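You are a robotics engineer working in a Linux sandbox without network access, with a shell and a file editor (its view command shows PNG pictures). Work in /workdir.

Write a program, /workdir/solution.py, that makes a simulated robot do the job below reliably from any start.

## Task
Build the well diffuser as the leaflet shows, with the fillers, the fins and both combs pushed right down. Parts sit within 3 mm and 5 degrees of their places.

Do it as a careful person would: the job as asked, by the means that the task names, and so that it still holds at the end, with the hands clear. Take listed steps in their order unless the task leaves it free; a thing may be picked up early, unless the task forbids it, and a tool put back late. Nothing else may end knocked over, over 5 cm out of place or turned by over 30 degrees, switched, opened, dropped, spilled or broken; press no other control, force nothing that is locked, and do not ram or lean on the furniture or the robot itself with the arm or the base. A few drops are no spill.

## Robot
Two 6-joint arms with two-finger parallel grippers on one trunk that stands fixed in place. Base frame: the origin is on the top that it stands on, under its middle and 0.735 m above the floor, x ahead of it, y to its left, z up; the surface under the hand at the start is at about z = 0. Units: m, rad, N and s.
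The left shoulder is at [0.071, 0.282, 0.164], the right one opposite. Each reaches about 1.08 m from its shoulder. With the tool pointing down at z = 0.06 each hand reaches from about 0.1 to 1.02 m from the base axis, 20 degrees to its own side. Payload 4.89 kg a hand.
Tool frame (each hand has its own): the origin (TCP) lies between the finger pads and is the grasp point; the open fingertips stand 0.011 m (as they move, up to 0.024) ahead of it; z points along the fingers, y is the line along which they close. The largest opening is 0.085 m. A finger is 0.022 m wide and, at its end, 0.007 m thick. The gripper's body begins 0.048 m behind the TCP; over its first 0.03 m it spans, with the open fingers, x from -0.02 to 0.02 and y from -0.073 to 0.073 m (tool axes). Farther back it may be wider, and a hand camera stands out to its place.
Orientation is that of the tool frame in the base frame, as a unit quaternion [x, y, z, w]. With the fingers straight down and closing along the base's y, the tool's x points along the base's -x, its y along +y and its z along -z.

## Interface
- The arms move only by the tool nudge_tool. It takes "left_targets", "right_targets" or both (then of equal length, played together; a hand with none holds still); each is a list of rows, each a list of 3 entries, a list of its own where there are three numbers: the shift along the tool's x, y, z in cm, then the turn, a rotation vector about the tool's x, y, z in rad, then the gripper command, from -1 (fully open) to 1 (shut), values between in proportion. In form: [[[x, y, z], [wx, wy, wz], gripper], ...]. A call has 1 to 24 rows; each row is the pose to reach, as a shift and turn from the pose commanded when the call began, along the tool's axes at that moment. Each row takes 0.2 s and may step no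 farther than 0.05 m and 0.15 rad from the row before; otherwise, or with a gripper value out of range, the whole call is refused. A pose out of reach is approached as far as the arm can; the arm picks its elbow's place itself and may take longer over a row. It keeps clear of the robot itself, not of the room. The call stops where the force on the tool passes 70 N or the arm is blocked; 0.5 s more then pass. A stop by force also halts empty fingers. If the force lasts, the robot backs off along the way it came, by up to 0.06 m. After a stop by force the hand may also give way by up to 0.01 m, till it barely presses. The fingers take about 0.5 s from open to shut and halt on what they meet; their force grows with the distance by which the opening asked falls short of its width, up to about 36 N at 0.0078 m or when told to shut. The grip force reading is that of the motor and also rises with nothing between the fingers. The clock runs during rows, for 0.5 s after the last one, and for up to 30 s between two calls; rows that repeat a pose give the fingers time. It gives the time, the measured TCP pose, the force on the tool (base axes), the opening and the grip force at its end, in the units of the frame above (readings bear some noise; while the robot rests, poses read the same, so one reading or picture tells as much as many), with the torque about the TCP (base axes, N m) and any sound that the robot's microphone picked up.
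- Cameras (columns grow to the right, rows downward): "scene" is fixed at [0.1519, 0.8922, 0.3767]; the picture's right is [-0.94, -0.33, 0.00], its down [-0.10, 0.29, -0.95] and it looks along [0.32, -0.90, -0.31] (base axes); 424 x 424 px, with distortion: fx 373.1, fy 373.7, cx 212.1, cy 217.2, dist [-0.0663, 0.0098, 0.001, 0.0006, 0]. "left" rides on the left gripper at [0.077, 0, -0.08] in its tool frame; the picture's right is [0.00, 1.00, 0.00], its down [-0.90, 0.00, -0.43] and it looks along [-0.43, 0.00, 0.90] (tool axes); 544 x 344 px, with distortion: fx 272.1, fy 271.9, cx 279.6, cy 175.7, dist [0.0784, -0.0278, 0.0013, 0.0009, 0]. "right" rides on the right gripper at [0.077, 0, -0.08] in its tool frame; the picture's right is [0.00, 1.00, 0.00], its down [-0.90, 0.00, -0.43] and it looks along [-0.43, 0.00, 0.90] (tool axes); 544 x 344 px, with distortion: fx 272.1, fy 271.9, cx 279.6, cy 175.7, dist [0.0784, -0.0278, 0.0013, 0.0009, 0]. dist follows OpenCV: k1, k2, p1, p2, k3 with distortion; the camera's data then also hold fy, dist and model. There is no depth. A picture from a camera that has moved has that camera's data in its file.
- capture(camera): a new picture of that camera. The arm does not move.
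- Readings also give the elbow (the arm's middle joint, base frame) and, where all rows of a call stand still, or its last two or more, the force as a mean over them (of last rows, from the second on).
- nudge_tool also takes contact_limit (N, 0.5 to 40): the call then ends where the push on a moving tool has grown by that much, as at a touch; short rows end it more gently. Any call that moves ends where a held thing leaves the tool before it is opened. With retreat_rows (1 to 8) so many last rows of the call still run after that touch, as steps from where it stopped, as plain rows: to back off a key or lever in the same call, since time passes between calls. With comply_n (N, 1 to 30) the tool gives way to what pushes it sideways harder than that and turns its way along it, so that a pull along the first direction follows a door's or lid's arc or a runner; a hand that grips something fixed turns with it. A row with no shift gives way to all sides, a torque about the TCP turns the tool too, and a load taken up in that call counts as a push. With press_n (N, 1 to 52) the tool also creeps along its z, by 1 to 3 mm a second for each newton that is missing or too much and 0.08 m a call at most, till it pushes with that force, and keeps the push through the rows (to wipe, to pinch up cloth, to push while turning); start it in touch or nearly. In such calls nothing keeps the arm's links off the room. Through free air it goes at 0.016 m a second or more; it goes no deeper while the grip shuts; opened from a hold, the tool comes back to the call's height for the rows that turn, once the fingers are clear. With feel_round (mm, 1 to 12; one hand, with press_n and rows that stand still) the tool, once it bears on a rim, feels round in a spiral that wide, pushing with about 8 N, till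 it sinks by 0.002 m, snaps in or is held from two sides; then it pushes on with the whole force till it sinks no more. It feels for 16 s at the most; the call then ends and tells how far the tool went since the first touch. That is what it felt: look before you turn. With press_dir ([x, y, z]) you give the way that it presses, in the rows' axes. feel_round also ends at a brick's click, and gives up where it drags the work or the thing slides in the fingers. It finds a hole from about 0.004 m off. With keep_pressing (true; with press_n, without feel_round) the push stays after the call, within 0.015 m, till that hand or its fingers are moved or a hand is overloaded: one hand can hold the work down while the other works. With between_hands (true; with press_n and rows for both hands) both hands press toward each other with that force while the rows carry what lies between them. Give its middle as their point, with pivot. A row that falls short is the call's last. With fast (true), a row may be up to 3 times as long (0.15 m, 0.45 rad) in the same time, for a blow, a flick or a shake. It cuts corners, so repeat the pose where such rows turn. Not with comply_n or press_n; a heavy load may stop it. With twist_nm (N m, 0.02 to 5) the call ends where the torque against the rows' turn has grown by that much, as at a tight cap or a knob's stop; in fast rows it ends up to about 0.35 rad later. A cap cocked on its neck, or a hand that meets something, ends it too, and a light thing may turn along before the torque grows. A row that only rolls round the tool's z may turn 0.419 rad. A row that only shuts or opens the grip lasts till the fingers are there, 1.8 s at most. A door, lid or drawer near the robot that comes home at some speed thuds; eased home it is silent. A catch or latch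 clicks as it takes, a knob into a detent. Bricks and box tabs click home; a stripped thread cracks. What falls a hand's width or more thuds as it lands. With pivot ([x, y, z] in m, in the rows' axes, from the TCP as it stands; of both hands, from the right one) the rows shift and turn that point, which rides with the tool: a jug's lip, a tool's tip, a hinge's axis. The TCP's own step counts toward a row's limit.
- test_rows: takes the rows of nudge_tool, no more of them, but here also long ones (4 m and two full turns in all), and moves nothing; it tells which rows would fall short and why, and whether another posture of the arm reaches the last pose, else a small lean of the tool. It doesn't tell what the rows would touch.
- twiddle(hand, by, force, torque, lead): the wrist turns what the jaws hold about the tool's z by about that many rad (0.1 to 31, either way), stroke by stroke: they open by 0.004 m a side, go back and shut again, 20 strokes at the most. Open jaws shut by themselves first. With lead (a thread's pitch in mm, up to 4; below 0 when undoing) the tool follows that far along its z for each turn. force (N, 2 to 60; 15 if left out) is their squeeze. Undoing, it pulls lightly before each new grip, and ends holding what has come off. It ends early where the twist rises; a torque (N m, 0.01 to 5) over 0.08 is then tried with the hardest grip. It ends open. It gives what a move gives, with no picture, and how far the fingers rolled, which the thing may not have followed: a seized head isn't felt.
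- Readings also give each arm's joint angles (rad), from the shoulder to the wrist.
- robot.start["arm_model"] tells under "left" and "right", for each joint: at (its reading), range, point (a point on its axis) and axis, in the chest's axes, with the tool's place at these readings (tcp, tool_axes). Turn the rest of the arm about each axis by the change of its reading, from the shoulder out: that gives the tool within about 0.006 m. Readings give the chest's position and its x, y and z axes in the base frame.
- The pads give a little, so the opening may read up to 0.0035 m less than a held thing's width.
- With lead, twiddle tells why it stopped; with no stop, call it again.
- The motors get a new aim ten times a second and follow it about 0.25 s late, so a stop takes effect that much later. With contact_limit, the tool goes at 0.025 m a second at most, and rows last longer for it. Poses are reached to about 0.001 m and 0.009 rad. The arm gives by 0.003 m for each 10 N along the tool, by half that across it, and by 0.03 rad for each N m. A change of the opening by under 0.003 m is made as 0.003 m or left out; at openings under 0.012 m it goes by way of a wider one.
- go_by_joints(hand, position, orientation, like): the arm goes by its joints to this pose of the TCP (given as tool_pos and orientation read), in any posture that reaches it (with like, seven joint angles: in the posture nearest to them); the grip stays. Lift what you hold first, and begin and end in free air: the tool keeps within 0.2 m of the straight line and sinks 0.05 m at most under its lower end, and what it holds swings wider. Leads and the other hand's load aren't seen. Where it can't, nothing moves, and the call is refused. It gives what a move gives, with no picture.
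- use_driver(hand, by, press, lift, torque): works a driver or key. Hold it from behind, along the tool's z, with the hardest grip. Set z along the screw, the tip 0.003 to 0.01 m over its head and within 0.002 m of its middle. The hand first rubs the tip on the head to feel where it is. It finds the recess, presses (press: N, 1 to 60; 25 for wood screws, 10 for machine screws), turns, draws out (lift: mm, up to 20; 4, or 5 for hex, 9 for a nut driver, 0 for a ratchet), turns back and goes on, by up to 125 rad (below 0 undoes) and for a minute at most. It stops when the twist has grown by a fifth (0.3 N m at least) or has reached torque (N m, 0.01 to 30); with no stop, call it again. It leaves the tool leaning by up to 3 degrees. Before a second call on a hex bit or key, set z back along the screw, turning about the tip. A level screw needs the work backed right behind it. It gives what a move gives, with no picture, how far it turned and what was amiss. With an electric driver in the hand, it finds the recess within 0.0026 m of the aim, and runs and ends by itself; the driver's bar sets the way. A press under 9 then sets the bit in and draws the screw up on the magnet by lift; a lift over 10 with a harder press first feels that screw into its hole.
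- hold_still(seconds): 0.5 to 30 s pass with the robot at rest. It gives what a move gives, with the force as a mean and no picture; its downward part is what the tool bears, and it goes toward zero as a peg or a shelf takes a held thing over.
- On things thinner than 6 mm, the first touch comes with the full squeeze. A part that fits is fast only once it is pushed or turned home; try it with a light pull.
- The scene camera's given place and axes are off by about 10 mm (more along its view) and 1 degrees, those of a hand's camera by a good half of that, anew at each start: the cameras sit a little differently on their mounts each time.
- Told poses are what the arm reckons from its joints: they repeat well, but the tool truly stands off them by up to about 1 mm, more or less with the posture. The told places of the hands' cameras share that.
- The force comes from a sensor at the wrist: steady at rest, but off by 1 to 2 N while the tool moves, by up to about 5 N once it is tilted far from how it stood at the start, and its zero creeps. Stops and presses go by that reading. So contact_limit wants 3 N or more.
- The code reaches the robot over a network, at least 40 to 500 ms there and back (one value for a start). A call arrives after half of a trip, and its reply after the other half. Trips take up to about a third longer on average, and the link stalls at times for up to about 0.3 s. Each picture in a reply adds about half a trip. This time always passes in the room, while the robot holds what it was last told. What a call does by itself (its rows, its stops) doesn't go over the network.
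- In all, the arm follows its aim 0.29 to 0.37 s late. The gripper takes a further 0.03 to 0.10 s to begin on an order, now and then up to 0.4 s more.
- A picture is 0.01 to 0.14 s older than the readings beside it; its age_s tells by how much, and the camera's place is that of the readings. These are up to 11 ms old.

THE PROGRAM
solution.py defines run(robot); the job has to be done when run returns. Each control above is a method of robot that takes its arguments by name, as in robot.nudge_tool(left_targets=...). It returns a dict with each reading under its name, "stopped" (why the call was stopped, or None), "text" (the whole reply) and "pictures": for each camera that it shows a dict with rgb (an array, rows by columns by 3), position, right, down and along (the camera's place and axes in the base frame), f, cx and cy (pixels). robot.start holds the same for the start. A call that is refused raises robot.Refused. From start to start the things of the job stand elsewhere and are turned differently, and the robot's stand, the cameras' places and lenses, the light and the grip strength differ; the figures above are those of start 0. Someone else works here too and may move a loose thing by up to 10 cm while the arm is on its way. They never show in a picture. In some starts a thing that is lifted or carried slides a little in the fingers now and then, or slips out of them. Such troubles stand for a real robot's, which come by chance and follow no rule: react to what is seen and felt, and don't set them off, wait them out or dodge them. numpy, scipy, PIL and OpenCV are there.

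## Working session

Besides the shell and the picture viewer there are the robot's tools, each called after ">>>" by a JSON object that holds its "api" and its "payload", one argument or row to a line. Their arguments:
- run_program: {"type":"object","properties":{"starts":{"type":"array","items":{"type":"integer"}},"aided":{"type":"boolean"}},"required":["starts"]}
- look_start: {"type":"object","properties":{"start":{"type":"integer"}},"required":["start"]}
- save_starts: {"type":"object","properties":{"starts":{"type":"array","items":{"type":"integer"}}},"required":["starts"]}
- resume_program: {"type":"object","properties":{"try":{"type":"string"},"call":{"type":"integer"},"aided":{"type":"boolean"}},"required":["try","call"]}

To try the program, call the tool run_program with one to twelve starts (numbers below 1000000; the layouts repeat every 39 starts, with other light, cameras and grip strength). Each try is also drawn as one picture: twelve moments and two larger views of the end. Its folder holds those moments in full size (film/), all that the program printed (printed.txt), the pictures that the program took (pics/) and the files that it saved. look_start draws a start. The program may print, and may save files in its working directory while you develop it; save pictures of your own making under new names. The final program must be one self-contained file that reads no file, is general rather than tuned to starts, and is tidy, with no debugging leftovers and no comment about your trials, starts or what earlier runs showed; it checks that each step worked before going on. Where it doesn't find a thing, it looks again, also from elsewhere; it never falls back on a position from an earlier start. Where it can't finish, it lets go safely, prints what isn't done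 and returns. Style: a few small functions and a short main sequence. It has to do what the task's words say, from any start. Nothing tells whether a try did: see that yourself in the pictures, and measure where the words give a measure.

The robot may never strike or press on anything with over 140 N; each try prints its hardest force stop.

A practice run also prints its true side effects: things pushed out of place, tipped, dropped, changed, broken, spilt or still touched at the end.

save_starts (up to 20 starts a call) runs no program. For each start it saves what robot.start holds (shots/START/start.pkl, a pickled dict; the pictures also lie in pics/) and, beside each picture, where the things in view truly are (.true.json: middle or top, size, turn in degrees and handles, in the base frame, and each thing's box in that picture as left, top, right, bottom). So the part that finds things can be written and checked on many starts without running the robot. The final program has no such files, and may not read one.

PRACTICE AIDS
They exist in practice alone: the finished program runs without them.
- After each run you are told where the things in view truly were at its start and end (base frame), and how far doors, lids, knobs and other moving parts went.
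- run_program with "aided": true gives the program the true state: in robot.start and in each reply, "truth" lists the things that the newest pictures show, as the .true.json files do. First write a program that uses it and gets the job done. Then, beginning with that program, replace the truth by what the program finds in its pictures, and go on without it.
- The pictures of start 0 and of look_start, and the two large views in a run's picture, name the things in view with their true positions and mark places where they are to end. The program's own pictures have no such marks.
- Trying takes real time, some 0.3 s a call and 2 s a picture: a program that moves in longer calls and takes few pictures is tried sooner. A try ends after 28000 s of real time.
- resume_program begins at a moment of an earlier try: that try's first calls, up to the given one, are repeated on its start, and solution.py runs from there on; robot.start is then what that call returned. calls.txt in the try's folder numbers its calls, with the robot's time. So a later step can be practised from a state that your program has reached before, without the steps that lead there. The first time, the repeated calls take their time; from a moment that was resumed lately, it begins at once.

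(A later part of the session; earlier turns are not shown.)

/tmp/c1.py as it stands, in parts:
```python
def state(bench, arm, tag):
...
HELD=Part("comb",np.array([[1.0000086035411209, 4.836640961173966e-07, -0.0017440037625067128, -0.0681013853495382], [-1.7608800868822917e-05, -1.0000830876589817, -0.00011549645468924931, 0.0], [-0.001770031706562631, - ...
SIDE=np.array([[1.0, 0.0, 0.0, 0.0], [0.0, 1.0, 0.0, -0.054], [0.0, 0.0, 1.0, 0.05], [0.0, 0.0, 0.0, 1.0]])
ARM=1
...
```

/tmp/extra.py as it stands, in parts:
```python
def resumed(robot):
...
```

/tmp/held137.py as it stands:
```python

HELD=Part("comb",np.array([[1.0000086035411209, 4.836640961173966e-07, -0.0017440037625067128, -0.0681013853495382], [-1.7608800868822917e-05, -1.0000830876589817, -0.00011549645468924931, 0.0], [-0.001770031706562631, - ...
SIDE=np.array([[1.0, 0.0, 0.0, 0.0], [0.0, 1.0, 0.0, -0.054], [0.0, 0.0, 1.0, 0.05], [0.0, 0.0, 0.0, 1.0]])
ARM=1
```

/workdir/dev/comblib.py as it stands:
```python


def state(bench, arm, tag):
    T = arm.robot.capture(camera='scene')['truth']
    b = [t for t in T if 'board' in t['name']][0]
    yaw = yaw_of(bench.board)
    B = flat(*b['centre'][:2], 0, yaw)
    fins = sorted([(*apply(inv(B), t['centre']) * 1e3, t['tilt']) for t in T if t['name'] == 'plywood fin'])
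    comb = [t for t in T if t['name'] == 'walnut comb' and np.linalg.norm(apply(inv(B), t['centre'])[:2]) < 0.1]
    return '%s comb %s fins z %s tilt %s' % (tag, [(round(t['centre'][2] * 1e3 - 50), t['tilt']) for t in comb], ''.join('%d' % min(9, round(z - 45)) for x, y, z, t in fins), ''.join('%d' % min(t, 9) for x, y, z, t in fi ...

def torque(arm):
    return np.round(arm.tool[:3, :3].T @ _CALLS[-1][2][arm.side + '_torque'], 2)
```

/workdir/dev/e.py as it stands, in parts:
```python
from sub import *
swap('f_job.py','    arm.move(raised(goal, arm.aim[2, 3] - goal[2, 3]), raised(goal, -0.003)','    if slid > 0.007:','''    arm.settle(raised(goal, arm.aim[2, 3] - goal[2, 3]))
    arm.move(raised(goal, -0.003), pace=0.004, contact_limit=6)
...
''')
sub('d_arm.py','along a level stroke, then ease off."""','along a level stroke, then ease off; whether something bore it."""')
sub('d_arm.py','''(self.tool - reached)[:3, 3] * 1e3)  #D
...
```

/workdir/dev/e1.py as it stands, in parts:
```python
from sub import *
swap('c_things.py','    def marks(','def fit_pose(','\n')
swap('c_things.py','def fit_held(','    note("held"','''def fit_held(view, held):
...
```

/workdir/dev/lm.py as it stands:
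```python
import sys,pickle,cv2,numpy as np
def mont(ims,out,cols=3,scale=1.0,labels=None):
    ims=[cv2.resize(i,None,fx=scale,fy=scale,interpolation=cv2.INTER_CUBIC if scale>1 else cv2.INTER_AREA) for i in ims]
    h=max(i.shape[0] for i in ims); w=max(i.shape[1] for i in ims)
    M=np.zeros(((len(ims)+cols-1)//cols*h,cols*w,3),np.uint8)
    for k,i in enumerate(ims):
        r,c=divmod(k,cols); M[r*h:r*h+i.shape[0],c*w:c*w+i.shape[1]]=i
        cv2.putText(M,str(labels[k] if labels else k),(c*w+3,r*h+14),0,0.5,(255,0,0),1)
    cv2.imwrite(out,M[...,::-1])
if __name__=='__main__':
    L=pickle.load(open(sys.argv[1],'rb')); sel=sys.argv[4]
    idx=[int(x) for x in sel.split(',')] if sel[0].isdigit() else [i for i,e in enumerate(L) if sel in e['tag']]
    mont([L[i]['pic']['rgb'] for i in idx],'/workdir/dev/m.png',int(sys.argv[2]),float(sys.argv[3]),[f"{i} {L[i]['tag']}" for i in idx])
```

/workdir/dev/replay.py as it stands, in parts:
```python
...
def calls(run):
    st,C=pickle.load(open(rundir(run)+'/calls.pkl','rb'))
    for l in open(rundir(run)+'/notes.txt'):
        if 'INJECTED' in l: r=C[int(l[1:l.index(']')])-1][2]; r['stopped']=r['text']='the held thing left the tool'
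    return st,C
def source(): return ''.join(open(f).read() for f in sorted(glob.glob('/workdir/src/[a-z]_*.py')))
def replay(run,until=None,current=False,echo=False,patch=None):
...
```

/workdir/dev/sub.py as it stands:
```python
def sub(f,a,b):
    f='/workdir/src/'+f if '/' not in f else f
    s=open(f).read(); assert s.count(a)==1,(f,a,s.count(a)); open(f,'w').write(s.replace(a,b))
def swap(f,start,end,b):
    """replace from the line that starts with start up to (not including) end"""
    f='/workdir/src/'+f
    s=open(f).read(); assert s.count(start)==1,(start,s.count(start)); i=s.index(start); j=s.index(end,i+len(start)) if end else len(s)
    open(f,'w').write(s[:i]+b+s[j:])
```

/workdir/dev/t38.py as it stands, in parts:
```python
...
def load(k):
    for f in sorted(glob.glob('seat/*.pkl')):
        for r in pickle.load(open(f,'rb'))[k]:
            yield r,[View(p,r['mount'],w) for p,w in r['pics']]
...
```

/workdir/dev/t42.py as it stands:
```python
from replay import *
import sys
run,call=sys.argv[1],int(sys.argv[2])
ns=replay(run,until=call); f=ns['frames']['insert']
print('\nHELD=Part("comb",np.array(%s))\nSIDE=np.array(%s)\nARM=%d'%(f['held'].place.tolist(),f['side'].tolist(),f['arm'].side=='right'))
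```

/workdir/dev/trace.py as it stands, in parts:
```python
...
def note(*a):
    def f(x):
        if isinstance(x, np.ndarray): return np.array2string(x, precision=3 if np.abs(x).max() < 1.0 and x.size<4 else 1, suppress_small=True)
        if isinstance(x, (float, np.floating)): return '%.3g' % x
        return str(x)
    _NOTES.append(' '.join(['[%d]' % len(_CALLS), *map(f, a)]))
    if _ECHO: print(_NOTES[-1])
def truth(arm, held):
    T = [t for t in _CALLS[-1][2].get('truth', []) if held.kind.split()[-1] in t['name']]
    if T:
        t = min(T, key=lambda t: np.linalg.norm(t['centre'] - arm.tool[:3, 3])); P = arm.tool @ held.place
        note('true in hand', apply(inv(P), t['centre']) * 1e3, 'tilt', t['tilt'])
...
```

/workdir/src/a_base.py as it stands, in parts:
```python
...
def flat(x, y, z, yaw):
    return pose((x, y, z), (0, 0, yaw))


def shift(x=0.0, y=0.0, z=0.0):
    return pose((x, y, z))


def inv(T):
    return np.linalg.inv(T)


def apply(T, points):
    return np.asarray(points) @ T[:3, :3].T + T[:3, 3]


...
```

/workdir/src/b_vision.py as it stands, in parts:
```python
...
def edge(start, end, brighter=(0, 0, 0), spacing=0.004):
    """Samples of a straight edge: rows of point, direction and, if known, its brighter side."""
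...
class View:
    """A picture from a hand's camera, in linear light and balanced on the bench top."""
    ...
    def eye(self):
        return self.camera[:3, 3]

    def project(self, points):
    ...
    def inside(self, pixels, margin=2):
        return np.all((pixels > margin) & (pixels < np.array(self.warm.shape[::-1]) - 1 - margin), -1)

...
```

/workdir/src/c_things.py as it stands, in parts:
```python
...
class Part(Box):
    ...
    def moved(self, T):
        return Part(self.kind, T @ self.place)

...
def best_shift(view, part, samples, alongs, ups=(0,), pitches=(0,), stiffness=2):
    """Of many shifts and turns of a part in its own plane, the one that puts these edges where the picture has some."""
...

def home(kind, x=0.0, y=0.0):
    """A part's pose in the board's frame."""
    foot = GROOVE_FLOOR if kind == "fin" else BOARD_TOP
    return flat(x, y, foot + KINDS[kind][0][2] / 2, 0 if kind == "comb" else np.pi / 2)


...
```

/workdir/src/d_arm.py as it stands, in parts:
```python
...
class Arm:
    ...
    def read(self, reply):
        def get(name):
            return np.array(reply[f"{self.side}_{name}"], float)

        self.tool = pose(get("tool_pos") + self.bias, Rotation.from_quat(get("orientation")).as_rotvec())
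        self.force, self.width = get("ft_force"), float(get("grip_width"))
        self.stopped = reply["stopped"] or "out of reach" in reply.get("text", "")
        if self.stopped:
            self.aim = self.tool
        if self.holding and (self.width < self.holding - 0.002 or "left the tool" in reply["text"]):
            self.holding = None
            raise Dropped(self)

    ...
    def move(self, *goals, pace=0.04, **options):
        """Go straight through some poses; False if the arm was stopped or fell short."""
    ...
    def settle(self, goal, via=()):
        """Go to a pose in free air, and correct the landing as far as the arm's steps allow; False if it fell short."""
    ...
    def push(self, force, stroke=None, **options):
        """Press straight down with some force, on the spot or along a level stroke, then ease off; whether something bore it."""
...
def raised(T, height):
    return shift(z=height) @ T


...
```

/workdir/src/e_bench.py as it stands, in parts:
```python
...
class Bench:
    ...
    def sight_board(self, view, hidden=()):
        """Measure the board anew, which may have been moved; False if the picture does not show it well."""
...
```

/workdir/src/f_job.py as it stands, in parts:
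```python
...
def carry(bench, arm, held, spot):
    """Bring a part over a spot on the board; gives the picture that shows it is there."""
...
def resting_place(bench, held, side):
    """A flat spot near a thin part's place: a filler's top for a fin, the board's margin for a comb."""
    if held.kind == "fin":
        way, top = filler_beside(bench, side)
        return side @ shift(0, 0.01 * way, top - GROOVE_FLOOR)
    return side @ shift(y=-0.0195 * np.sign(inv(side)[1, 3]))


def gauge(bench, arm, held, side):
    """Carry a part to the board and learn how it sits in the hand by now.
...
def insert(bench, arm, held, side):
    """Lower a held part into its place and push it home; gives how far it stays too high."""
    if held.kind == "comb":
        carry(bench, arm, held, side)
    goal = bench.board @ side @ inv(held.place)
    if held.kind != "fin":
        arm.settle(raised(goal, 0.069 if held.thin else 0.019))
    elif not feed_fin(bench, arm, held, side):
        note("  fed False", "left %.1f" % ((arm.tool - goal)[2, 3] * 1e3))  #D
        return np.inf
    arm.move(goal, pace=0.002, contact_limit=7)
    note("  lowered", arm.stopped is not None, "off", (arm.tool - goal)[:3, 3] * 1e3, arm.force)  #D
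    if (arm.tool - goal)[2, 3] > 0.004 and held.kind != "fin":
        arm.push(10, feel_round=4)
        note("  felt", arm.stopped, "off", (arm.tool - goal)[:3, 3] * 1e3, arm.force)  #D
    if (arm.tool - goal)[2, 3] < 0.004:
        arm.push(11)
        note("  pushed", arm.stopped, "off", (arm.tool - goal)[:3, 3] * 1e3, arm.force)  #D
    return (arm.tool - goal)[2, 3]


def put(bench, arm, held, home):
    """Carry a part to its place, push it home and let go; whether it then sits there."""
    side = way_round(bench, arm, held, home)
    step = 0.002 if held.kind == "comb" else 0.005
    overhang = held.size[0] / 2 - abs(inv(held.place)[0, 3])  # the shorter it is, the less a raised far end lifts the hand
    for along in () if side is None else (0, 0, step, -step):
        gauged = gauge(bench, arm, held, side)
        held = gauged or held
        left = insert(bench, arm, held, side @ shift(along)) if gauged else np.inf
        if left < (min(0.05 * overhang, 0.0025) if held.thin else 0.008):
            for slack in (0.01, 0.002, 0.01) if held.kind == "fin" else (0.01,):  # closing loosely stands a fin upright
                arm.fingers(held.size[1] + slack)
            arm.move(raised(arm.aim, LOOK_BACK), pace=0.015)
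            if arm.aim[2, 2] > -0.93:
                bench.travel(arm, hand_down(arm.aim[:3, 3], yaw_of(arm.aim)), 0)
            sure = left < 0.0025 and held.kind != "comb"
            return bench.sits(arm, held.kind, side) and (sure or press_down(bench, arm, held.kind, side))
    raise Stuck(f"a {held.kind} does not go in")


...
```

```bash
cd /workdir; cat src/b_vision.py
```

```text
# ---------------------------------------------------------------- shapes

CORNERS = np.array([[x, y, z] for x in (-0.5, 0.5) for y in (-0.5, 0.5) for z in (-0.5, 0.5)])


class Box:
    """A block of some size whose middle has some pose."""

    def __init__(self, size, place):
        self.size, self.place = np.array(size, float), place

    def moved(self, T):
        return Box(self.size, T @ self.place)

    def corners(self):
        return apply(self.place, CORNERS * self.size)

    @property
    def height(self):
        return self.corners()[:, 2].max()

    def hides(self, eye, points):
        """Which of the points it covers from the eye."""
        back = inv(self.place)
        eye = apply(back, eye)
        rays = apply(back, points) - eye + 1e-12
        ends = (-self.size / 2 - eye) / rays, (self.size / 2 - eye) / rays
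        enter, leave = np.minimum(*ends).max(1), np.maximum(*ends).min(1)
        return (enter < leave) & (enter < 1) & (leave > 0)

    def distance(self, points):
        outside = np.abs(apply(inv(self.place), points)) - self.size / 2
        return np.linalg.norm(np.maximum(outside, 0), axis=-1)

    def edges(self, eye):
        """Its edges that face the eye."""
        eye = apply(inv(self.place), eye)
        found = []
        for axis in range(3):
            for side in CORNERS[CORNERS[:, axis] < 0] * 2:
                if any(side[k] * eye[k] > self.size[k] / 2 for k in range(3) if k != axis):
                    start = side * self.size / 2
                    found.append(edge(*apply(self.place, [start, start + np.eye(3)[axis] * self.size])))
        return np.vstack(found)


def apart(box, A, B):
    """How far a box's corners lie apart between two poses."""
    return np.linalg.norm(apply(A, CORNERS * box.size) - apply(B, CORNERS * box.size), axis=1).max()


def edge(start, end, brighter=(0, 0, 0), spacing=0.004):
    """Samples of a straight edge: rows of point, direction and, if known, its brighter side."""
    start, end = np.array(start), np.array(end)
    length = np.linalg.norm(end - start)
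    n = max(int(length / spacing), 2)
    inset = min(0.002 / length, 0.4)
    points = start + np.linspace(inset, 1 - inset, n)[:, None] * (end - start)
    return np.hstack([points, np.tile((end - start) / length, (n, 1)), np.tile(brighter, (n, 1))])


def finger_boxes(opening):
    boxes = []
    for side in (-1, 1):
        boxes.append(Box((0.024, 0.016, 0.075), shift(0, side * (opening / 2 + 0.0075), -0.0125)))
        boxes.append(Box((0.036, 0.024, 0.07), shift(0, side * (opening / 2 + 0.014), -0.047)))
        boxes.append(Box((0.04, 0.04, 0.05), shift(0, side * 0.045, -0.06)))
    return boxes


# ---------------------------------------------------------------- pictures

class View:
    """A picture from a hand's camera, in linear light and balanced on the bench top."""

    def __init__(self, picture, mount, opening):
        told = np.eye(4)
        told[:3] = np.column_stack([picture[key] for key in ("right", "down", "along", "position")])
        self.tool = told @ inv(CAMERA_MOUNT)
        self.mount = mount
        self.lens = np.array([[picture["f"], 0, picture["cx"]], [0, picture["fy"], picture["cy"]], [0, 0, 1]])
        self.distortion = np.array(picture["dist"], float)
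        self.fingers = [box.moved(self.tool) for box in finger_boxes(opening)]
        light = (picture["rgb"].astype(np.float32) / 255) ** GAMMA + 1e-3
        red, green, blue = cv2.split(np.log(cv2.blur(light, (3, 3))))
        tint = np.dstack([red - green, blue - green, green])
        self.white = bench_tint(tint)
        self.warm, self.cool, self.bright = cv2.split(tint - self.white)
        self.light = cv2.GaussianBlur(light / np.exp(self.white[2] + (*self.white[:1], 0, self.white[1])), (0, 0), 0.6)
        self.light = self.light.astype(np.float32)

    @property
    def camera(self):
        return self.tool @ self.mount

    @property
    def eye(self):
        return self.camera[:3, 3]

    def project(self, points):
        seen = apply(inv(self.camera), points)
        x, y = np.moveaxis(seen[..., :2] / np.maximum(seen[..., 2:], 1e-3), -1, 0)
        k1, k2, p1, p2, k3 = self.distortion
        r = np.minimum(x * x + y * y, 2.0)
        gain = 1 + r * (k1 + r * (k2 + r * k3))
        gain = gain + 2 * p1 * np.clip(y, -2, 2) + 2 * p2 * np.clip(x, -2, 2)
        bent = np.stack([x * gain + p2 * r, y * gain + p1 * r], -1)
        return np.clip(bent * np.diag(self.lens)[:2] + self.lens[:2, 2], -1e4, 1e4)

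    def ground(self, pixel, height):
        """Where a pixel's ray meets a level plane."""
        x, y = cv2.undistortPoints(np.array([[pixel]], float), self.lens, self.distortion)[0, 0]
        ray = self.camera[:3, :3] @ (x, y, 1)
        return self.eye + ray * (height - self.eye[2]) / min(ray[2], -1e-3)

    def inside(self, pixels, margin=2):
        return np.all((pixels > margin) & (pixels < np.array(self.warm.shape[::-1]) - 1 - margin), -1)

    def covered(self, boxes):
        """Mask of the pixels that these boxes take up."""
        mask = np.zeros(self.warm.shape, np.uint8)
        for box in boxes:
            points = apply(box.place, LATTICE * box.size)
            points = points[apply(inv(self.camera), points)[:, 2] > 0.01]
            if len(points) > 2:
                cv2.fillConvexPoly(mask, cv2.convexHull(self.project(points).round().astype(np.int32)), 1)
        return mask > 0

    def wood(self, kind):
        """Mask of the pixels that have the colour of a kind of wood."""
        warm, cool, bright = self.warm, self.cool, self.bright
        rules = {
            "beech": lambda: (warm > 0.3) & (warm < 0.62) & (cool < -0.7 * warm) & (cool > -1.5 * warm) & (bright > -1.5),
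            "yellow": lambda: (warm > 0.55) & (warm < 1.15) & (cool < -1.1) & (bright > -3),
            "red": lambda: (warm > 1.1) & (cool > -0.75 * warm),
            "walnut": lambda: (warm > 0.45) & (warm < 1.15) & (cool < -0.15) & (cool > -1.1 * warm) & (bright < -1.5),
            "ply": lambda: (warm > 0.1) & (warm < 0.55) & (cool < -0.18) & (cool < -1.25 * warm),
            "ply top": lambda: (warm > 0.1) & (warm < 0.36) & (cool < -0.16) & (bright > -1.1),
            "any": lambda: (warm > 0.1) & (cool < -0.16),
        }
        return rules[kind]()


LATTICE = np.stack(np.meshgrid(*[np.linspace(-0.5, 0.5, 5)] * 3), -1).reshape(-1, 3)
GAMMA = 2.2


def bench_tint(tint):
    """The commonest pale, nearly grey colour of a picture."""
    pale = tint[(np.abs(tint[..., 0]) < 0.3) & (np.abs(tint[..., 1] + 0.15) < 0.35) & (tint[..., 2] > -2.2)]
    return np.median(pale, 0) if len(pale) else np.zeros(3, np.float32)


def sample(image, pixels, outside=0.0):
    pixels = pixels.astype(np.float32)
    return cv2.remap(image, pixels[..., 0], pixels[..., 1], cv2.INTER_LINEAR, borderValue=(outside,) * 4)


def locate(view, evidence, boxes, near, reach, yaws, cell, rim=0.008):
    """Slide and turn the outline of upright boxes over a mask; gives the best match and its pose."""
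    corners = [box.corners() for box in boxes]
    top = max(c[:, 2].max() for c in corners)
    eye = view.eye - (*near[:2], 0)
    outlines = []
    for yaw in yaws:
        turned = apply(flat(0, 0, 0, yaw), np.array(corners))
        outlines.append(eye[:2] + (turned - eye)[..., :2] * (top - eye[2]) / (turned[..., 2:] - eye[2]))
    half, slack = int((np.abs(outlines).max() + rim) / cell) + 2, int(reach / cell)
    ticks = np.arange(-half - slack, half + slack + 1) * cell
    grid = np.dstack([*np.meshgrid(near[0] + ticks, near[1] + ticks), np.full((len(ticks),) * 2, top)])
    chart = sample(evidence, view.project(grid), 0.5)
    disc = cv2.getStructuringElement(cv2.MORPH_ELLIPSE, (2 * round(rim / cell) + 1,) * 2)
    best = -1.0, None
    for yaw, outline in zip(yaws, outlines):
        body = np.zeros((2 * half + 1,) * 2, np.uint8)
        for points in outline:
            cv2.fillConvexPoly(body, cv2.convexHull(((points / cell + half) * 16).astype(np.int32)), 1, shift=4)
        ring = cv2.dilate(body, disc) - body
        stencil = (body / body.sum() - 0.8 * ring / ring.sum()).astype(np.float32)
        _, score, _, (column, row) = cv2.minMaxLoc(cv2.matchTemplate(chart, stencil, cv2.TM_CCORR))
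        if score > best[0]:
            best = score, flat(near[0] + (column - slack) * cell, near[1] + (row - slack) * cell, 0, yaw)
    return best


def match_edges(view, samples, place, others, reach):
    """For each visible edge sample, the edge found across it in the picture."""
    points = apply(place, samples[:, :3])
    pixels = view.project(points)
    visible = view.inside(pixels, 3)
    for box in [*view.fingers, *others]:
        visible &= ~box.hides(view.eye, points)
    samples, points, pixels = samples[visible], points[visible], pixels[visible]
    if len(samples) == 0:
        return np.zeros((0, 3)), np.zeros((0, 2)), np.zeros((0, 2)), 0
    along, brighter = (view.project(points + 1e-3 * samples[:, k:k + 3] @ place[:3, :3].T) - pixels for k in (3, 6))
    along /= np.linalg.norm(along, axis=1, keepdims=True) + 1e-9
    across = along[:, ::-1] * (1, -1)
    sign = np.sign(np.sum(across * brighter, 1).round(6))[:, None]
    steps = np.arange(-reach - 1, reach + 1.1, 0.5)
    line = pixels[:, None] + steps[:, None] * across[:, None]
    profile = np.mean([sample(view.light, line + k * along[:, None]) for k in (-1, 0, 1)], 0)
    slope = (profile[:, 2:] - profile[:, :-2])
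    level = profile.mean(1, keepdims=True)
    strength = np.linalg.norm(slope / (level + 0.3 * level.mean(2, keepdims=True)), axis=2)
    contrast = np.linalg.norm(slope / (profile[:, 2:] + profile[:, :-2] + 0.02), axis=2)
    contrast *= slope[..., 1] * sign >= 0
    peaks = (strength[:, 1:-1] >= strength[:, :-2]) & (strength[:, 1:-1] > strength[:, 2:])
    merit = peaks * contrast[:, 1:-1] * np.exp(-0.5 * (steps[2:-2] / reach) ** 2)
    rows, k = np.arange(len(samples)), merit.argmax(1)
    before, at, after = (strength[rows, k + j] for j in range(3))
    offset = steps[k + 2] + 0.25 * (before - after) / np.minimum(before - 2 * at + after, -1e-9)
    found = pixels + offset[:, None] * across
    good = (merit[rows, k] > 0.04) & view.inside(found)
    return samples[good, :3], found[good], across[good], len(samples)


def align(views, edges, others, unpack, spread, reaches):
    """Adjust some parameters until a thing's edges lie on those in the pictures.

    unpack turns the parameters into the thing's pose, spread is how far each may plausibly go.
    Gives the pose, the share of edge samples that fit, and how well each parameter is fixed."""
    spread = np.array(spread)
    x = np.zeros(len(spread))

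    def misfit(x):
        place = unpack(x * spread)
        return np.concatenate([np.sum((view.project(apply(place, points)) - found) * across, 1)
                               for view, (points, found, across, _) in zip(views, matches)] + [0.3 * x])

    for reach in reaches:
        place = unpack(x * spread)
        matches = [match_edges(view, edges(apply(inv(place), view.eye)), place, others(place), reach) for view in views]
        fit = least_squares(misfit, x, loss="cauchy", f_scale=max(reach / 5, 0.4), diff_step=None, max_nfev=15)
        x = fit.x
    share = np.sum(np.abs(fit.fun[:-len(x)]) < 0.8) / max(sum(match[3] for match in matches), 20)
    return unpack(x * spread), share, spread * np.sqrt(np.diag(np.linalg.pinv(fit.jac.T @ fit.jac)))
```

```bash
cd /workdir/dev; mkdir -p comb; cat > t43.py <<'E'
from replay import *
run=sys.argv[1]; out=[]
def patch(ns):
    V=ns['View'].__init__
    def init(s,p,*a):
        V(s,p,*a); s.pic=p; s.args=a
        for k in list(ns['views'])[:-3]: del ns['views'][k]
    ns['View'].__init__=init
    I=ns['insert']
    def insert(bench,arm,held,side):
        if held.kind=='comb':
            v=list(ns['views'].values())[-1]
            d=dict(run=run,call=v.call,pic=v.pic,args=v.args,mount=arm.mount,held=held.place,board=bench.board,side=side,n=len(bench.fitted),arm=arm.side); out.append(d)
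        r=I(bench,arm,held,side)
        if held.kind=='comb': d['left']=r; d['end']=ns['R'].i; d['board2']=bench.board
        return r
    ns['insert']=insert
replay(run,patch=patch)
pickle.dump(out,open(f'comb/{run}.pkl','wb'))
E
(ls ../runs | grep -E '^(058|060|061)_' | OMP_NUM_THREADS=1 OPENBLAS_NUM_THREADS=1 xargs -P2 -n1 python3 t43.py > /tmp/t43.log 2>&1 &) ; sleep 240; ls comb; cat /tmp/t43.log
```

```text
058_start105.pkl
058_start112.pkl
058_start113.pkl
058_start114.pkl
058_start115.pkl
058_start116.pkl
058_start117.pkl
058_start118.pkl
058_start119.pkl
058_start120.pkl
058_start121.pkl
058_start122.pkl
060_start119.pkl
Not finished: a comb does not go in. Still to go in: comb, comb
```

```bash
cd /workdir/dev; sleep 330; ls comb | wc -l; cat > t44.py <<'E'
from replay import *
import cv2
ns={}; exec(source(),ns); globals().update({k:v for k,v in ns.items() if not k.startswith('__')}); ns['note']=lambda *a:None
P=[];L=[]
for f in sorted(glob.glob('comb/*.pkl')):
    notes=open('../runs/'+f[5:-4]+'/notes.txt').read().split('\n')
    for d in pickle.load(open(f,'rb')):
        v=View(d['pic'],*d['args']); v.mount=d['mount']
        part=Part('comb',v.tool@d['held']); eye=apply(inv(part.place),v.eye)
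        x,y,z=part.size/2; e=np.sign(eye[0])*x
        top=edge((e,-y,z),(e,y,z),spacing=0.001); bot=edge((e,-y,-z),(e,y,-z),spacing=0.001)
        res=[]
        for S in (top,bot,np.vstack([top,bot])):
            pl=best_shift(v,part,S,np.arange(-0.004,0.004,0.0001),stiffness=10)
            res.append((inv(part.place)@pl)[0,3]*1e3*np.sign(eye[0]))
        low=[l for l in notes if 'lowered' in l and d['call']<int(l[1:l.index(']')])<=d.get('end',1e9)]
        px=v.project(apply(part.place,[(e,0,z),(e,0,-z)]))
        print(len(P),d['run'],d['call'],d['n'],'eye %.0f'%(abs(eye[0])*1e3-133),np.array(res),low[0][low[0].index('low')+8:low[0].index('] [',8)+1] if low else '')
        c=px[0].round().astype(int); im=d['pic']['rgb']
        if v.inside(px[0]):
            t=cv2.resize(cv2.getRectSubPix(im,(40,60),(float(c[0]),float(c[1]))),None,fx=4,fy=4,interpolation=cv2.INTER_CUBIC)
            for p in px: q=((p-c+(20,30))*4).astype(int); cv2.line(t,(0,q[1]),(25,q[1]),(255,0,0))
        else: t=np.zeros((240,160,3),np.uint8)
        P.append(t)
mont(P[:40],'m.png',10,1,list(range(len(P))))
E
python3 t44.py
```

```text
34
0 058_start105 577 13 eye 11 [-0.1 -0.3 -0.2] True off [-0.029 -0.006  0.374]
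1 058_start105 643 14 eye 17 [-0.5  0.3 -0.2] True off [-0.124 -0.342  0.285]
2 058_start112 557 13 eye 10 [ 4.  -0.6 -0.5] True off [ 0.2 -0.1  1.2]
3 058_start112 615 14 eye 18 [ 3.9 -1.2 -1.1] True off [-0.732  0.522  0.578]
4 058_start113 685 13 eye 12 [0.2 0.1 0.2] True off [-0.   0.   1.3]
5 058_start113 734 14 eye 12 [-0.8 -1.  -0.8] True off [-0.342 -0.536  0.928]
6 058_start114 564 13 eye 6 [ 0.8 -3.3  0.8] True off [-0.491  0.047  0.667]
7 058_start114 618 14 eye -62 [-0. -0. -0.] True off [0.136 0.167 0.235]
8 058_start115 554 13 eye 19 [1.9 1.6 1.8] True off [ 0.762 -0.515  0.696]
9 058_start115 604 14 eye 17 [-0.1 -0.4 -0.1] True off [-0.283  0.286 -0.003]
10 058_start116 593 13 eye -53 [-0. -0. -0.] True off [-0.234  0.362  0.014]
11 058_start116 650 14 eye -54 [0. 0. 0.] True off [0.592 0.189 0.579]
12 058_start117 664 13 eye 5 [ 1.6 -1.1 -1.1] True off [-0.018  0.042  0.941]
13 058_start117 714 14 eye 5 [ 1.8 -0.9 -1.3] True off [-0.7 -0.1  1. ]
14 058_start118 572 13 eye 18 [0.6 0.5 0.6] True off [0.466 0.19  0.163]
15 058_start118 622 14 eye 19 [0.7 0.6 0.7] True off [-0.492 -0.364  0.573]
16 058_start119 637 13 eye 13 [-0.4 -1.  -0.5] True off [ 0.1  0.  37.7]
17 058_start120 699 13 eye 12 [-0.6 -0.6 -0.6] True off [-1.3 -0.1 32.5]
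18 058_start120 757 14 eye 12 [-0.8 -0.9 -0.8] True off [ 0.055 -0.106  0.898]
19 058_start121 742 13 eye 14 [-0.1 -0.3 -0.2] True off [ 0.033 -0.057  0.996]
20 058_start121 795 14 eye 12 [ 3.1 -2.6 -2.5] True off [-0.2  0.7 31.7]
21 058_start122 554 13 eye -53 [0. 0. 0.] True off [-0.324  0.006 -0.008]
22 058_start122 611 14 eye 16 [0.5 1.5 1.8] True off [0.555 0.883 0.399]
23 060_start119 639 13 eye 14 [0.6 0.3 0.5] True off [ 0.141 -0.024  0.047]
24 060_start119 695 14 eye 14 [ 0.4 -0.   0.3] True off [-0.493 -0.412  0.312]
25 060_start123 528 13 eye 13 [1.3 1.1 1.3] True off [0.662 0.672 0.917]
26 060_start123 582 14 eye 11 [-0.6 -0.9 -0.6] True off [-0.028  0.149  0.024]
27 060_start124 605 13 eye 13 [-0.6 -0.6 -0.6] True off [ 0.501 -0.419  0.246]
28 060_start124 658 14 eye 14 [-0.  -0.1 -0. ] True off [-0.164 -0.243  0.06 ]
29 060_start125 576 13 eye 3 [ 0.3 -1.9  0.3] True off [ 0.208 -0.219  0.127]
30 060_start125 634 14 eye 3 [1.6 0.4 0.6] True off [-0.375  0.203  0.157]
31 060_start126 589 13 eye 16 [-0.3 -0.5 -0.4] True off [ 0.27  -0.372  0.042]
32 060_start126 646 14 eye 16 [-0.  -0.1 -0. ] True off [-0.311 -0.368  0.739]
33 060_start127 574 13 eye 7 [ 2.2 -1.7  2.2] True off [ 0.8 -0.4  1.2]
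34 060_start127 631 14 eye 7 [ 1.1 -3.4  1.1] True off [ 0.519 -0.727  0.326]
35 060_start128 575 13 eye 11 [1.4 1.3 1.4] True off [0.2 0.  1.9]
36 060_start128 632 14 eye 11 [0.3 0.1 0.3] True off [0.146 0.097 0.829]
37 060_start129 544 13 eye 11 [0.5 0.3 0.5] True off [0.235 0.428 0.466]
38 060_start129 599 14 eye 14 [2.5 2.5 2.5] True off [ 0.712 -0.246  0.62 ]
39 060_start130 589 13 eye 5 [ 2.  -0.6 -0.6] True off [-0.1 -0.1  1.1]
40 060_start130 646 14 eye 4 [ 0.1 -2.6 -2.7] True off [-0.1  0.2 30.2]
41 060_start131 553 13 eye 7 [0.2 0.2 0.2] True off [-0.815  0.299  0.335]
42 060_start131 607 14 eye 7 [0.4 0.6 0.4] True off [-0.212 -0.077  0.405]
43 060_start132 618 13 eye 11 [ 3.9 -1.8  3.9] True off [-0.1  0.5 28.7]
44 060_start132 634 13 eye 12 [2.3 0.5 0.4] True off [-0.  -0.4 39.6]
45 060_start133 539 13 eye 11 [-1.3 -1.5 -1.4] True off [-0.458 -0.24   0.184]
46 060_start133 598 14 eye 19 [0.8 0.1 0.6] True off [-0.49  -0.241  0.146]
47 061_start132 596 13 eye 8 [3.7 0.  0.1] True off [ 0.093 -0.023  0.329]
48 061_start132 653 14 eye 8 [ 3.2 -0.2 -0.2] True off [-0.005  0.21   0.673]
49 061_start134 587 13 eye 21 [ 0.2 -0.1  0.1] True off [-0.177 -0.339 -0.16 ]
50 061_start134 643 14 eye 22 [-0.9 -0.1 -0.7] True off [0.1 0.  1.3]
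51 061_start135 589 13 eye 11 [ 0.2 -0.1  0.2] True off [0.158 0.066 0.09 ]
52 061_start135 646 14 eye 12 [ 0.1 -0.2  0. ] True off [0.197 0.486 0.193]
53 061_start136 572 13 eye 15 [0.2 0.1 0.2] True off [-0.044 -0.028  0.278]
54 061_start136 624 14 eye 16 [0.4 0.4 0.4] True off [-0.136  0.043  0.23 ]
55 061_start137 544 13 eye 11 [0. 0. 0.] True off [-0.2 -0.1 27.3]
56 061_start137 566 13 eye 11 [-0.2  3.7  3.6] True off [ 0.2  0.4 29.5]
57 061_start138 549 13 eye 12 [0.4 0.1 0.4] True off [0.087 0.198 0.661]
58 061_start138 607 14 eye 12 [ 0.2 -0.1  0.1] True off [0.081 0.113 0.735]
59 061_start139 587 13 eye 11 [ 0.1 -0.3  0. ] True off [-0.639  0.449 -0.016]
60 061_start139 649 14 eye 12 [0.7 0.5 0.6] True off [-0.544 -0.204  0.088]
61 061_start140 550 13 eye -57 [0. 0. 0.] True off [-0.118 -0.005  0.238]
62 061_start140 610 14 eye 15 [ 0.4 -0.1  0.3] True off [0.286 0.548 0.146]
63 061_start141 608 13 eye 21 [-0.4 -0.5 -0.4] True off [0.258 0.212 0.048]
64 061_start141 670 14 eye 20 [-0.5 -0.5 -0.5] True off [ 0.344 -0.36   0.01 ]
65 061_start142 577 13 eye 15 [ 0.  -0.1  0. ] True off [ 0.043 -0.207  0.238]
66 061_start142 633 14 eye 15 [-0.8  0.2  0.5] True off [ 0.031  0.38  -0.163]
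```

View /workdir/dev/m.png

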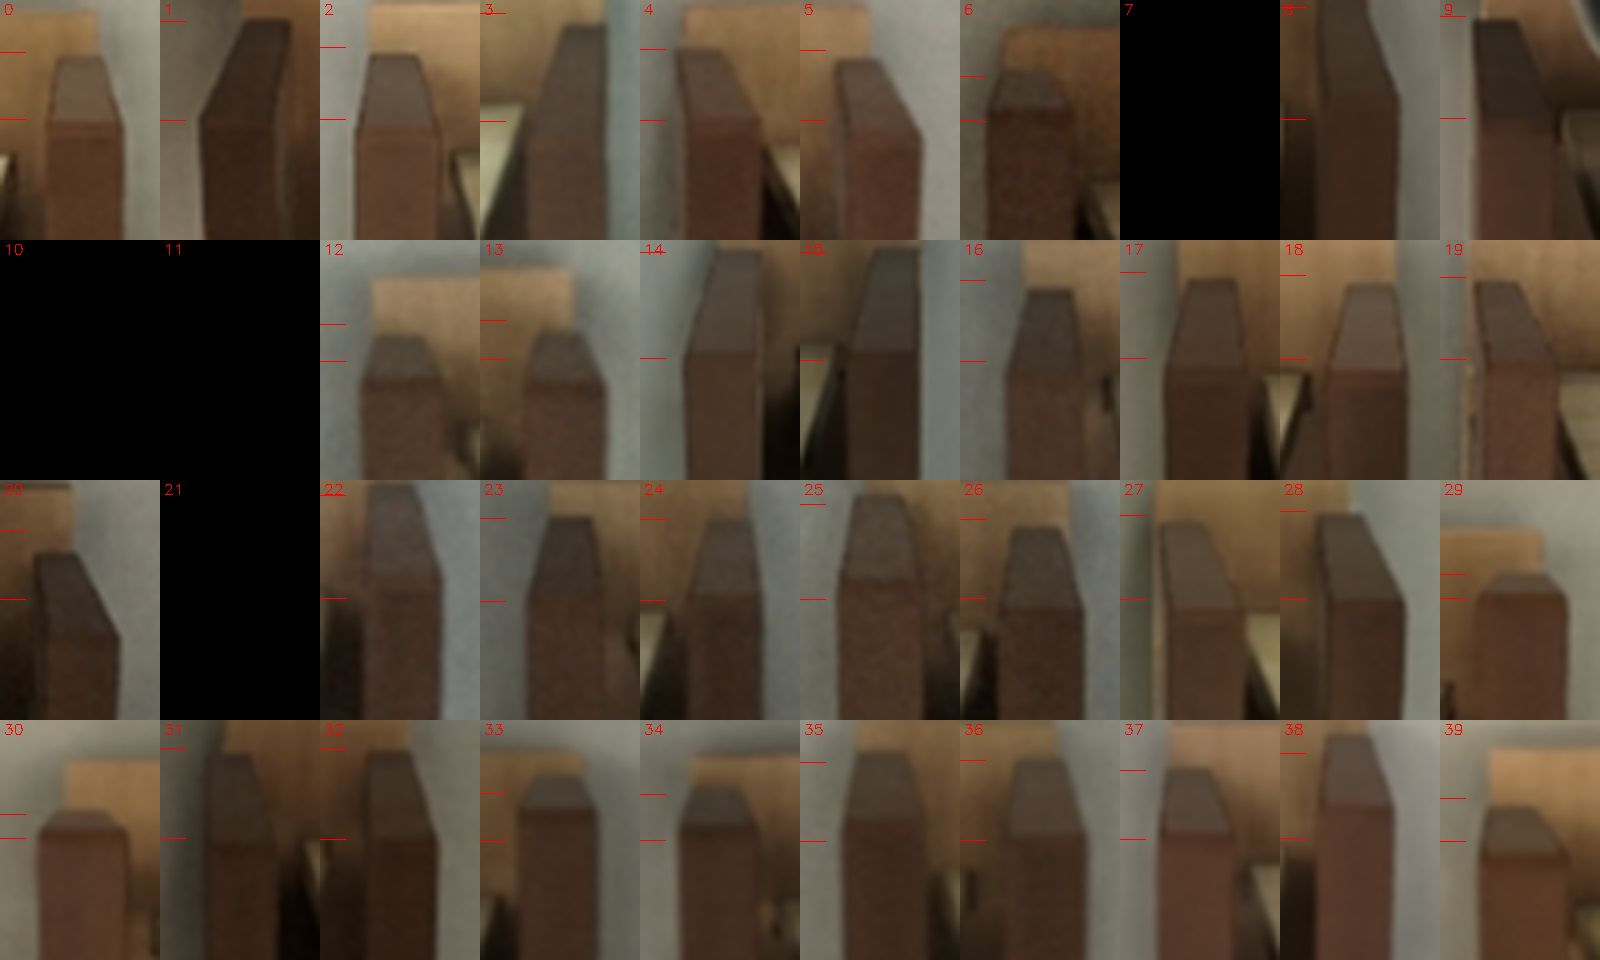

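```bash
cd /workdir/dev; cp -r ../src /tmp/src_061; cat > e2.py <<'E'
from sub import *
sub('d_arm.py','''        self.force, self.width = get("ft_force"), float(get("grip_width"))''','''        self.force, self.torque, self.width = get("ft_force"), get("torque"), float(get("grip_width"))''')
sub('c_things.py','''def home(kind, x=0.0''','''def fit_end(view, held):
    """The pose in the hand of a comb, set lengthwise by the end that the camera looks down on."""
    part = held.moved(view.tool)
    x, y, z = part.size / 2 * np.sign(apply(inv(part.place), view.eye))
    rims = np.vstack([edge((x, -y, height), (x, y, height), spacing=0.001) for height in (-z, z)])
    place = best_shift(view, part, rims, np.arange(-30, 31) * 1e-4, stiffness=15)
    note("  end", (inv(part.place) @ place)[0, 3] * 1e3)  #D
    return Part(held.kind, inv(view.tool) @ place)


def home(kind, x=0.0''')
sub('f_job.py','''    if held.kind == "fin":
        bench.sight_board(view, [held.moved(view.tool)])
    truth(arm, held)  #D
    return held
''','''    if held.kind == "comb":
        return fit_end(view, held)
    bench.sight_board(view, [held.moved(view.tool)])
    truth(arm, held)  #D
    return held
''')
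swap('f_job.py','def insert(','def put(','''def feed_comb(bench, arm, held, side):
    """Work a comb's slots into the fins' notches, swaying it sideways; False once it is felt to stand on a fin."""
    def at(height, aside=0.0):
        return bench.board @ side @ shift(0, aside, height) @ inv(held.place)

    carry(bench, arm, held, side)
    if not (arm.settle(at(0.069)) and arm.move(at(0.035), pace=0.002, contact_limit=7)):
        return False
    force, torque = arm.force, arm.torque
    for height in (0.0305, 0.0285, 0.0265):
        arm.move(*[at(height + 0.0005 * k, 0.0018 * (-1) ** k) for k in (3, 2, 1, 0)], at(height), pace=0.002)
        note("  swayed", (inv(at(0)) @ arm.tool)[:3, 3] * 1e3, arm.force - force, (arm.torque - torque) @ arm.tool[:3, 1])  #D
        if (arm.force - force)[2] > 4.5:
            return False
    return abs((arm.torque - torque) @ arm.tool[:3, 1]) < 0.22


def insert(bench, arm, held, side):
    """Lower a held part into its place and push it home; gives how far it stays too high."""
    if held.thin and not (feed_fin if held.kind == "fin" else feed_comb)(bench, arm, held, side):
        note("  fed False", "left %.1f" % ((arm.tool - bench.board @ side @ inv(held.place))[2, 3] * 1e3))  #D
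        return np.inf
    goal = bench.board @ side @ inv(held.place)
    if not held.thin:
        arm.settle(raised(goal, 0.019))
    arm.move(goal, pace=0.002, contact_limit=7)
    note("  lowered", arm.stopped is not None, "off", (arm.tool - goal)[:3, 3] * 1e3, arm.force)  #D
    if (arm.tool - goal)[2, 3] > 0.004 and not held.thin:
        arm.push(10, feel_round=4)
        note("  felt", arm.stopped, "off", (arm.tool - goal)[:3, 3] * 1e3, arm.force)  #D
    if (arm.tool - goal)[2, 3] < 0.004 or held.kind == "comb":
        arm.push(11)
        note("  pushed", arm.stopped, "off", (arm.tool - goal)[:3, 3] * 1e3, arm.force)  #D
    return (arm.tool - goal)[2, 3]


''')
sub('f_job.py','''    step = 0.002 if held.kind == "comb" else 0.005
''','''    steps = (0, 0, 0.0015, -0.0015, 0.003, -0.003) if held.kind == "comb" else (0, 0, 0.005, -0.005)
''')
sub('f_job.py','''else (0, 0, step, -step):''','''else steps:''')
E
python3 e2.py; cat sub.py
cat > combtest.py <<'E'
def run(robot):
    np.set_printoptions(precision=1, suppress=True)
    global _ECHO
    bench = resumed(robot)
    arm = bench.arms[ARM]; arm.aim = arm.tool; held = HELD; arm.torque = np.zeros(3)
    for k, (dx, dy, dyaw) in enumerate(TRIALS):
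        side = SIDE @ flat(dx / 1e3, dy / 1e3, 0, dyaw / 1e3)
        n = len(_NOTES)
        held = gauge(bench, arm, held, SIDE)
        fed = feed_comb(bench, arm, held, side)
        sw = [l.split('swayed')[1] for l in _NOTES[n:] if 'swayed' in l]
        print((dx, dy, dyaw), 'end', [l.split()[-1] for l in _NOTES[n:] if '  end' in l], fed, len(sw), sw[-1:], state(bench, arm, ''))
        if fed:
            goal = bench.board @ side @ inv(held.place)
            arm.move(raised(goal, 0.015), pace=0.002, contact_limit=7); print('     ', state(bench, arm, 'down'), end='')
        arm.move(raised(arm.aim, 0.055), pace=0.01); print('     ', state(bench, arm, 'up'))
E
cat comblib.py /tmp/held137.py combtest.py > /tmp/c1.py; echo 'TRIALS=[(0,0,0),(-1.5,-1,8),(-1.5,1,8),(1.5,-1,-8),(-1,0,0),(2,0,0),(-2,0,0),(3,0,0),(-3,0,0),(0,0,0),(0,1.5,10),(0,-1.5,10),(0,0,0)]' >> /tmp/c1.py; python3 resume.py 061_start137 548 /tmp/c1.py
```

```text
def sub(f,a,b):
    f='/workdir/src/'+f if '/' not in f else f
    s=open(f).read(); assert s.count(a)==1,(f,a,s.count(a)); open(f,'w').write(s.replace(a,b))
def swap(f,start,end,b):
    """replace from the line that starts with start up to (not including) end"""
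    f='/workdir/src/'+f
    s=open(f).read(); assert s.count(start)==1,(start,s.count(start)); i=s.index(start); j=s.index(end,i+len(start)) if end else len(s)
    open(f,'w').write(s[:i]+b+s[j:])
1738 solution.py
```

>>> {"api": "resume_program", "payload": {
  "try": "061_start137",
  "call": 548,
  "aided": true
}}

```text
start 137: the program ran to its end; ended at 1131 s after 273 calls; force stops 0; side effects: well comb1 is still touched; picture: runs/068_start137/film.png
truly, at the start (base frame, m): grooved backboard middle [0.312, 0.107, 0.016], turned -3.0 degrees; low well filler middle [0.263, -0.057, 0.012], turned 33.0 degrees; low well filler middle [0.301, -0.157, 0.012], turned -90.0 degrees; middling well filler middle [0.145, -0.161, 0.018], turned -77.0 degrees; middling well filler middle [0.427, -0.12, 0.018], turned -75.0 degrees; high well filler middle [0.421, -0.231, 0.024], turned 131.0 degrees; plywood fin middle [0.29, 0.48, 0.045], turned 21.0 degrees; plywood fin middle [0.3, 0.454, 0.045], turned 21.0 degrees; plywood fin middle [0.309, 0.428, 0.045], turned 21.0 degrees; plywood fin middle [0.319, 0.402, 0.045], turned 21.0 degrees; plywood fin middle [0.329, 0.375, 0.045], turned 21.0 degrees; plywood fin middle [0.339, 0.349, 0.045], turned 21.0 degrees; plywood fin middle [0.349, 0.323, 0.045], turned 21.0 degrees; plywood fin middle [0.359, 0.297, 0.045], turned 21.0 degrees; walnut comb middle [0.294, -0.331, 0.04], turned 1.0 degrees; walnut comb middle [0.295, -0.367, 0.04], turned 1.0 degrees
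truly, at the end (base frame, m): grooved backboard middle [0.312, 0.109, 0.016], turned -2.0 degrees; low well filler middle [0.413, 0.105, 0.03], turned -2.0 degrees; low well filler middle [0.209, 0.112, 0.03], turned -2.0 degrees; middling well filler middle [0.278, 0.11, 0.036], turned -2.0 degrees; middling well filler middle [0.345, 0.107, 0.036], turned -2.0 degrees; high well filler middle [0.311, 0.109, 0.042], turned 178.0 degrees; plywood fin middle [0.193, 0.113, 0.045], turned -92.0 degrees; plywood fin middle [0.227, 0.112, 0.045], turned -92.0 degrees; plywood fin middle [0.261, 0.11, 0.045], turned -92.0 degrees; plywood fin middle [0.295, 0.109, 0.045], turned -92.0 degrees; plywood fin middle [0.329, 0.108, 0.045], turned -92.0 degrees; plywood fin middle [0.363, 0.107, 0.045], turned -92.0 degrees; plywood fin middle [0.397, 0.106, 0.045], turned -92.0 degrees; plywood fin middle [0.431, 0.105, 0.045], turned -92.0 degrees; walnut comb middle [0.314, 0.163, 0.12], turned 178.0 degrees; walnut comb middle [0.295, -0.367, 0.04], turned 1.0 degrees
[-1.6 -1.1  0.3] 0.113']  comb [(27, 1)] fins z 00000000 tilt 11211222
      down comb [(16, 1)] fins z 00000000 tilt 11221222      up comb [(71, 1)] fins z 00000000 tilt 00000022
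(-1.5, 1, 8) end ['-0.1'] True 3 [' [ -0.7   0.3 -26.4] [ 0.5  1.7 -0.1] 0.124']  comb [(26, 0)] fins z 00000001 tilt 11111111
      down comb [(14, 1)] fins z 00000000 tilt 21111111      up comb [(69, 0)] fins z 00000000 tilt 00000000
(1.5, -1, -8) end ['0'] True 3 [' [ -0.5  -0.5 -26.7] [ 0.7 -1.8  0. ] 0.114']  comb [(27, 0)] fins z 00000000 tilt 11111111
      down comb [(17, 0)] fins z 00000000 tilt 22112222      up comb [(70, 0)] fins z 00000000 tilt 10101000
(-1, 0, 0) end ['-5.55e-14'] True 3 [' [ -0.8  -0.4 -26.4] [0.3 1.7 0.4] 0.072']  comb [(26, 0)] fins z 00000000 tilt 11111111
      down comb [(14, 0)] fins z 00000000 tilt 11111111      up comb [(70, 0)] fins z 00000000 tilt 00000000
(2, 0, 0) end ['0'] False 3 [' [ -0.2   0.  -27. ] [3.3 0.4 0.7] -0.272']  comb [(28, 1)] fins z 00000000 tilt 11122222
      up comb [(82, 0)] fins z 00000000 tilt 00000203
(-2, 0, 0) end ['5.55e-14'] False 2 [' [  0.6   0.1 -31.4] [ 0.  -1.3  7.1] 0.0621']  comb [(31, 0)] fins z 00000000 tilt 00000300
      up comb [(84, 0)] fins z 00000000 tilt 00000300
(3, 0, 0) end ['0'] False 2 [' [ -0.5   0.  -31.5] [-1.1  0.1  6.6] -0.216']  comb [(32, 0)] fins z 00000000 tilt 10000300
      up comb [(84, 0)] fins z 00000000 tilt 00000300
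(-3, 0, 0) end ['1.11e-13'] False 2 [' [ -0.3  -0.  -31.5] [-1.1 -1.1  6.4] -0.0991']  comb [(32, 0)] fins z 00000000 tilt 00000401
      up comb [(83, 0)] fins z 00000000 tilt 00000400
(0, 0, 0) end ['-0.1'] True 3 [' [ -0.8  -1.1 -26.6] [-0.6 -0.1  0.5] -0.0636']  comb [(27, 0)] fins z 00000000 tilt 00000000
      down comb [(15, 0)] fins z 00000000 tilt 00000000      up comb [(70, 0)] fins z 00000000 tilt 00000000
(0, 1.5, 10) end ['-0.1'] True 3 [' [ -0.4   0.3 -26.8] [0.7 1.5 1.1] 0.118']  comb [(27, 0)] fins z 00000000 tilt 00000000
      down comb [(15, 0)] fins z 00000000 tilt 00000000      up comb [(70, 0)] fins z 00000000 tilt 00000000
(0, -1.5, 10) end ['-1.11e-13'] False 3 [' [ -0.   -0.1 -27.6] [-2.6 -2.   2.8] -0.288']  comb [(29, 2)] fins z 00000000 tilt 00000000
      up comb [(83, 1)] fins z 00000000 tilt 00000000
(0, 0, 0) end ['-0.1'] True 3 [' [ -0.4  -0.9 -26.6] [-0.3  0.7  0.4] -0.0208']  comb [(27, 0)] fins z 00000000 tilt 00000000
      down comb [(16, 0)] fins z 00000000 tilt 00000000      up comb [(70, 0)] fins z 00000000 tilt 00000000
```

```bash
cd /workdir/dev; sed -n 793,802p ../runs/058_start121/calls.txt; python3 t42.py 058_start121 797 > /tmp/held121.py; cat comblib.py /tmp/held121.py combtest.py > /tmp/c1.py; echo 'TRIALS=[(0,0,0),(0,0,0),(-1.2,-1,8),(1.2,1,8),(0,1.3,-8),(0,-1.3,-8),(2,0,0),(-2,0,0),(0,0,0)]' >> /tmp/c1.py; python3 resume.py 058_start121 797 /tmp/c1.py
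```

```text
793 1040.8 s nudge_tool
794 1041.7 s nudge_tool
795 1041.8 s capture
796 1044.8 s nudge_tool
797 1045.7 s nudge_tool
798 1046.5 s nudge_tool
799 1047.4 s nudge_tool
800 1052.3 s nudge_tool
801 1058.7 s nudge_tool
802 1059.6 s nudge_tool
1738 solution.py
```

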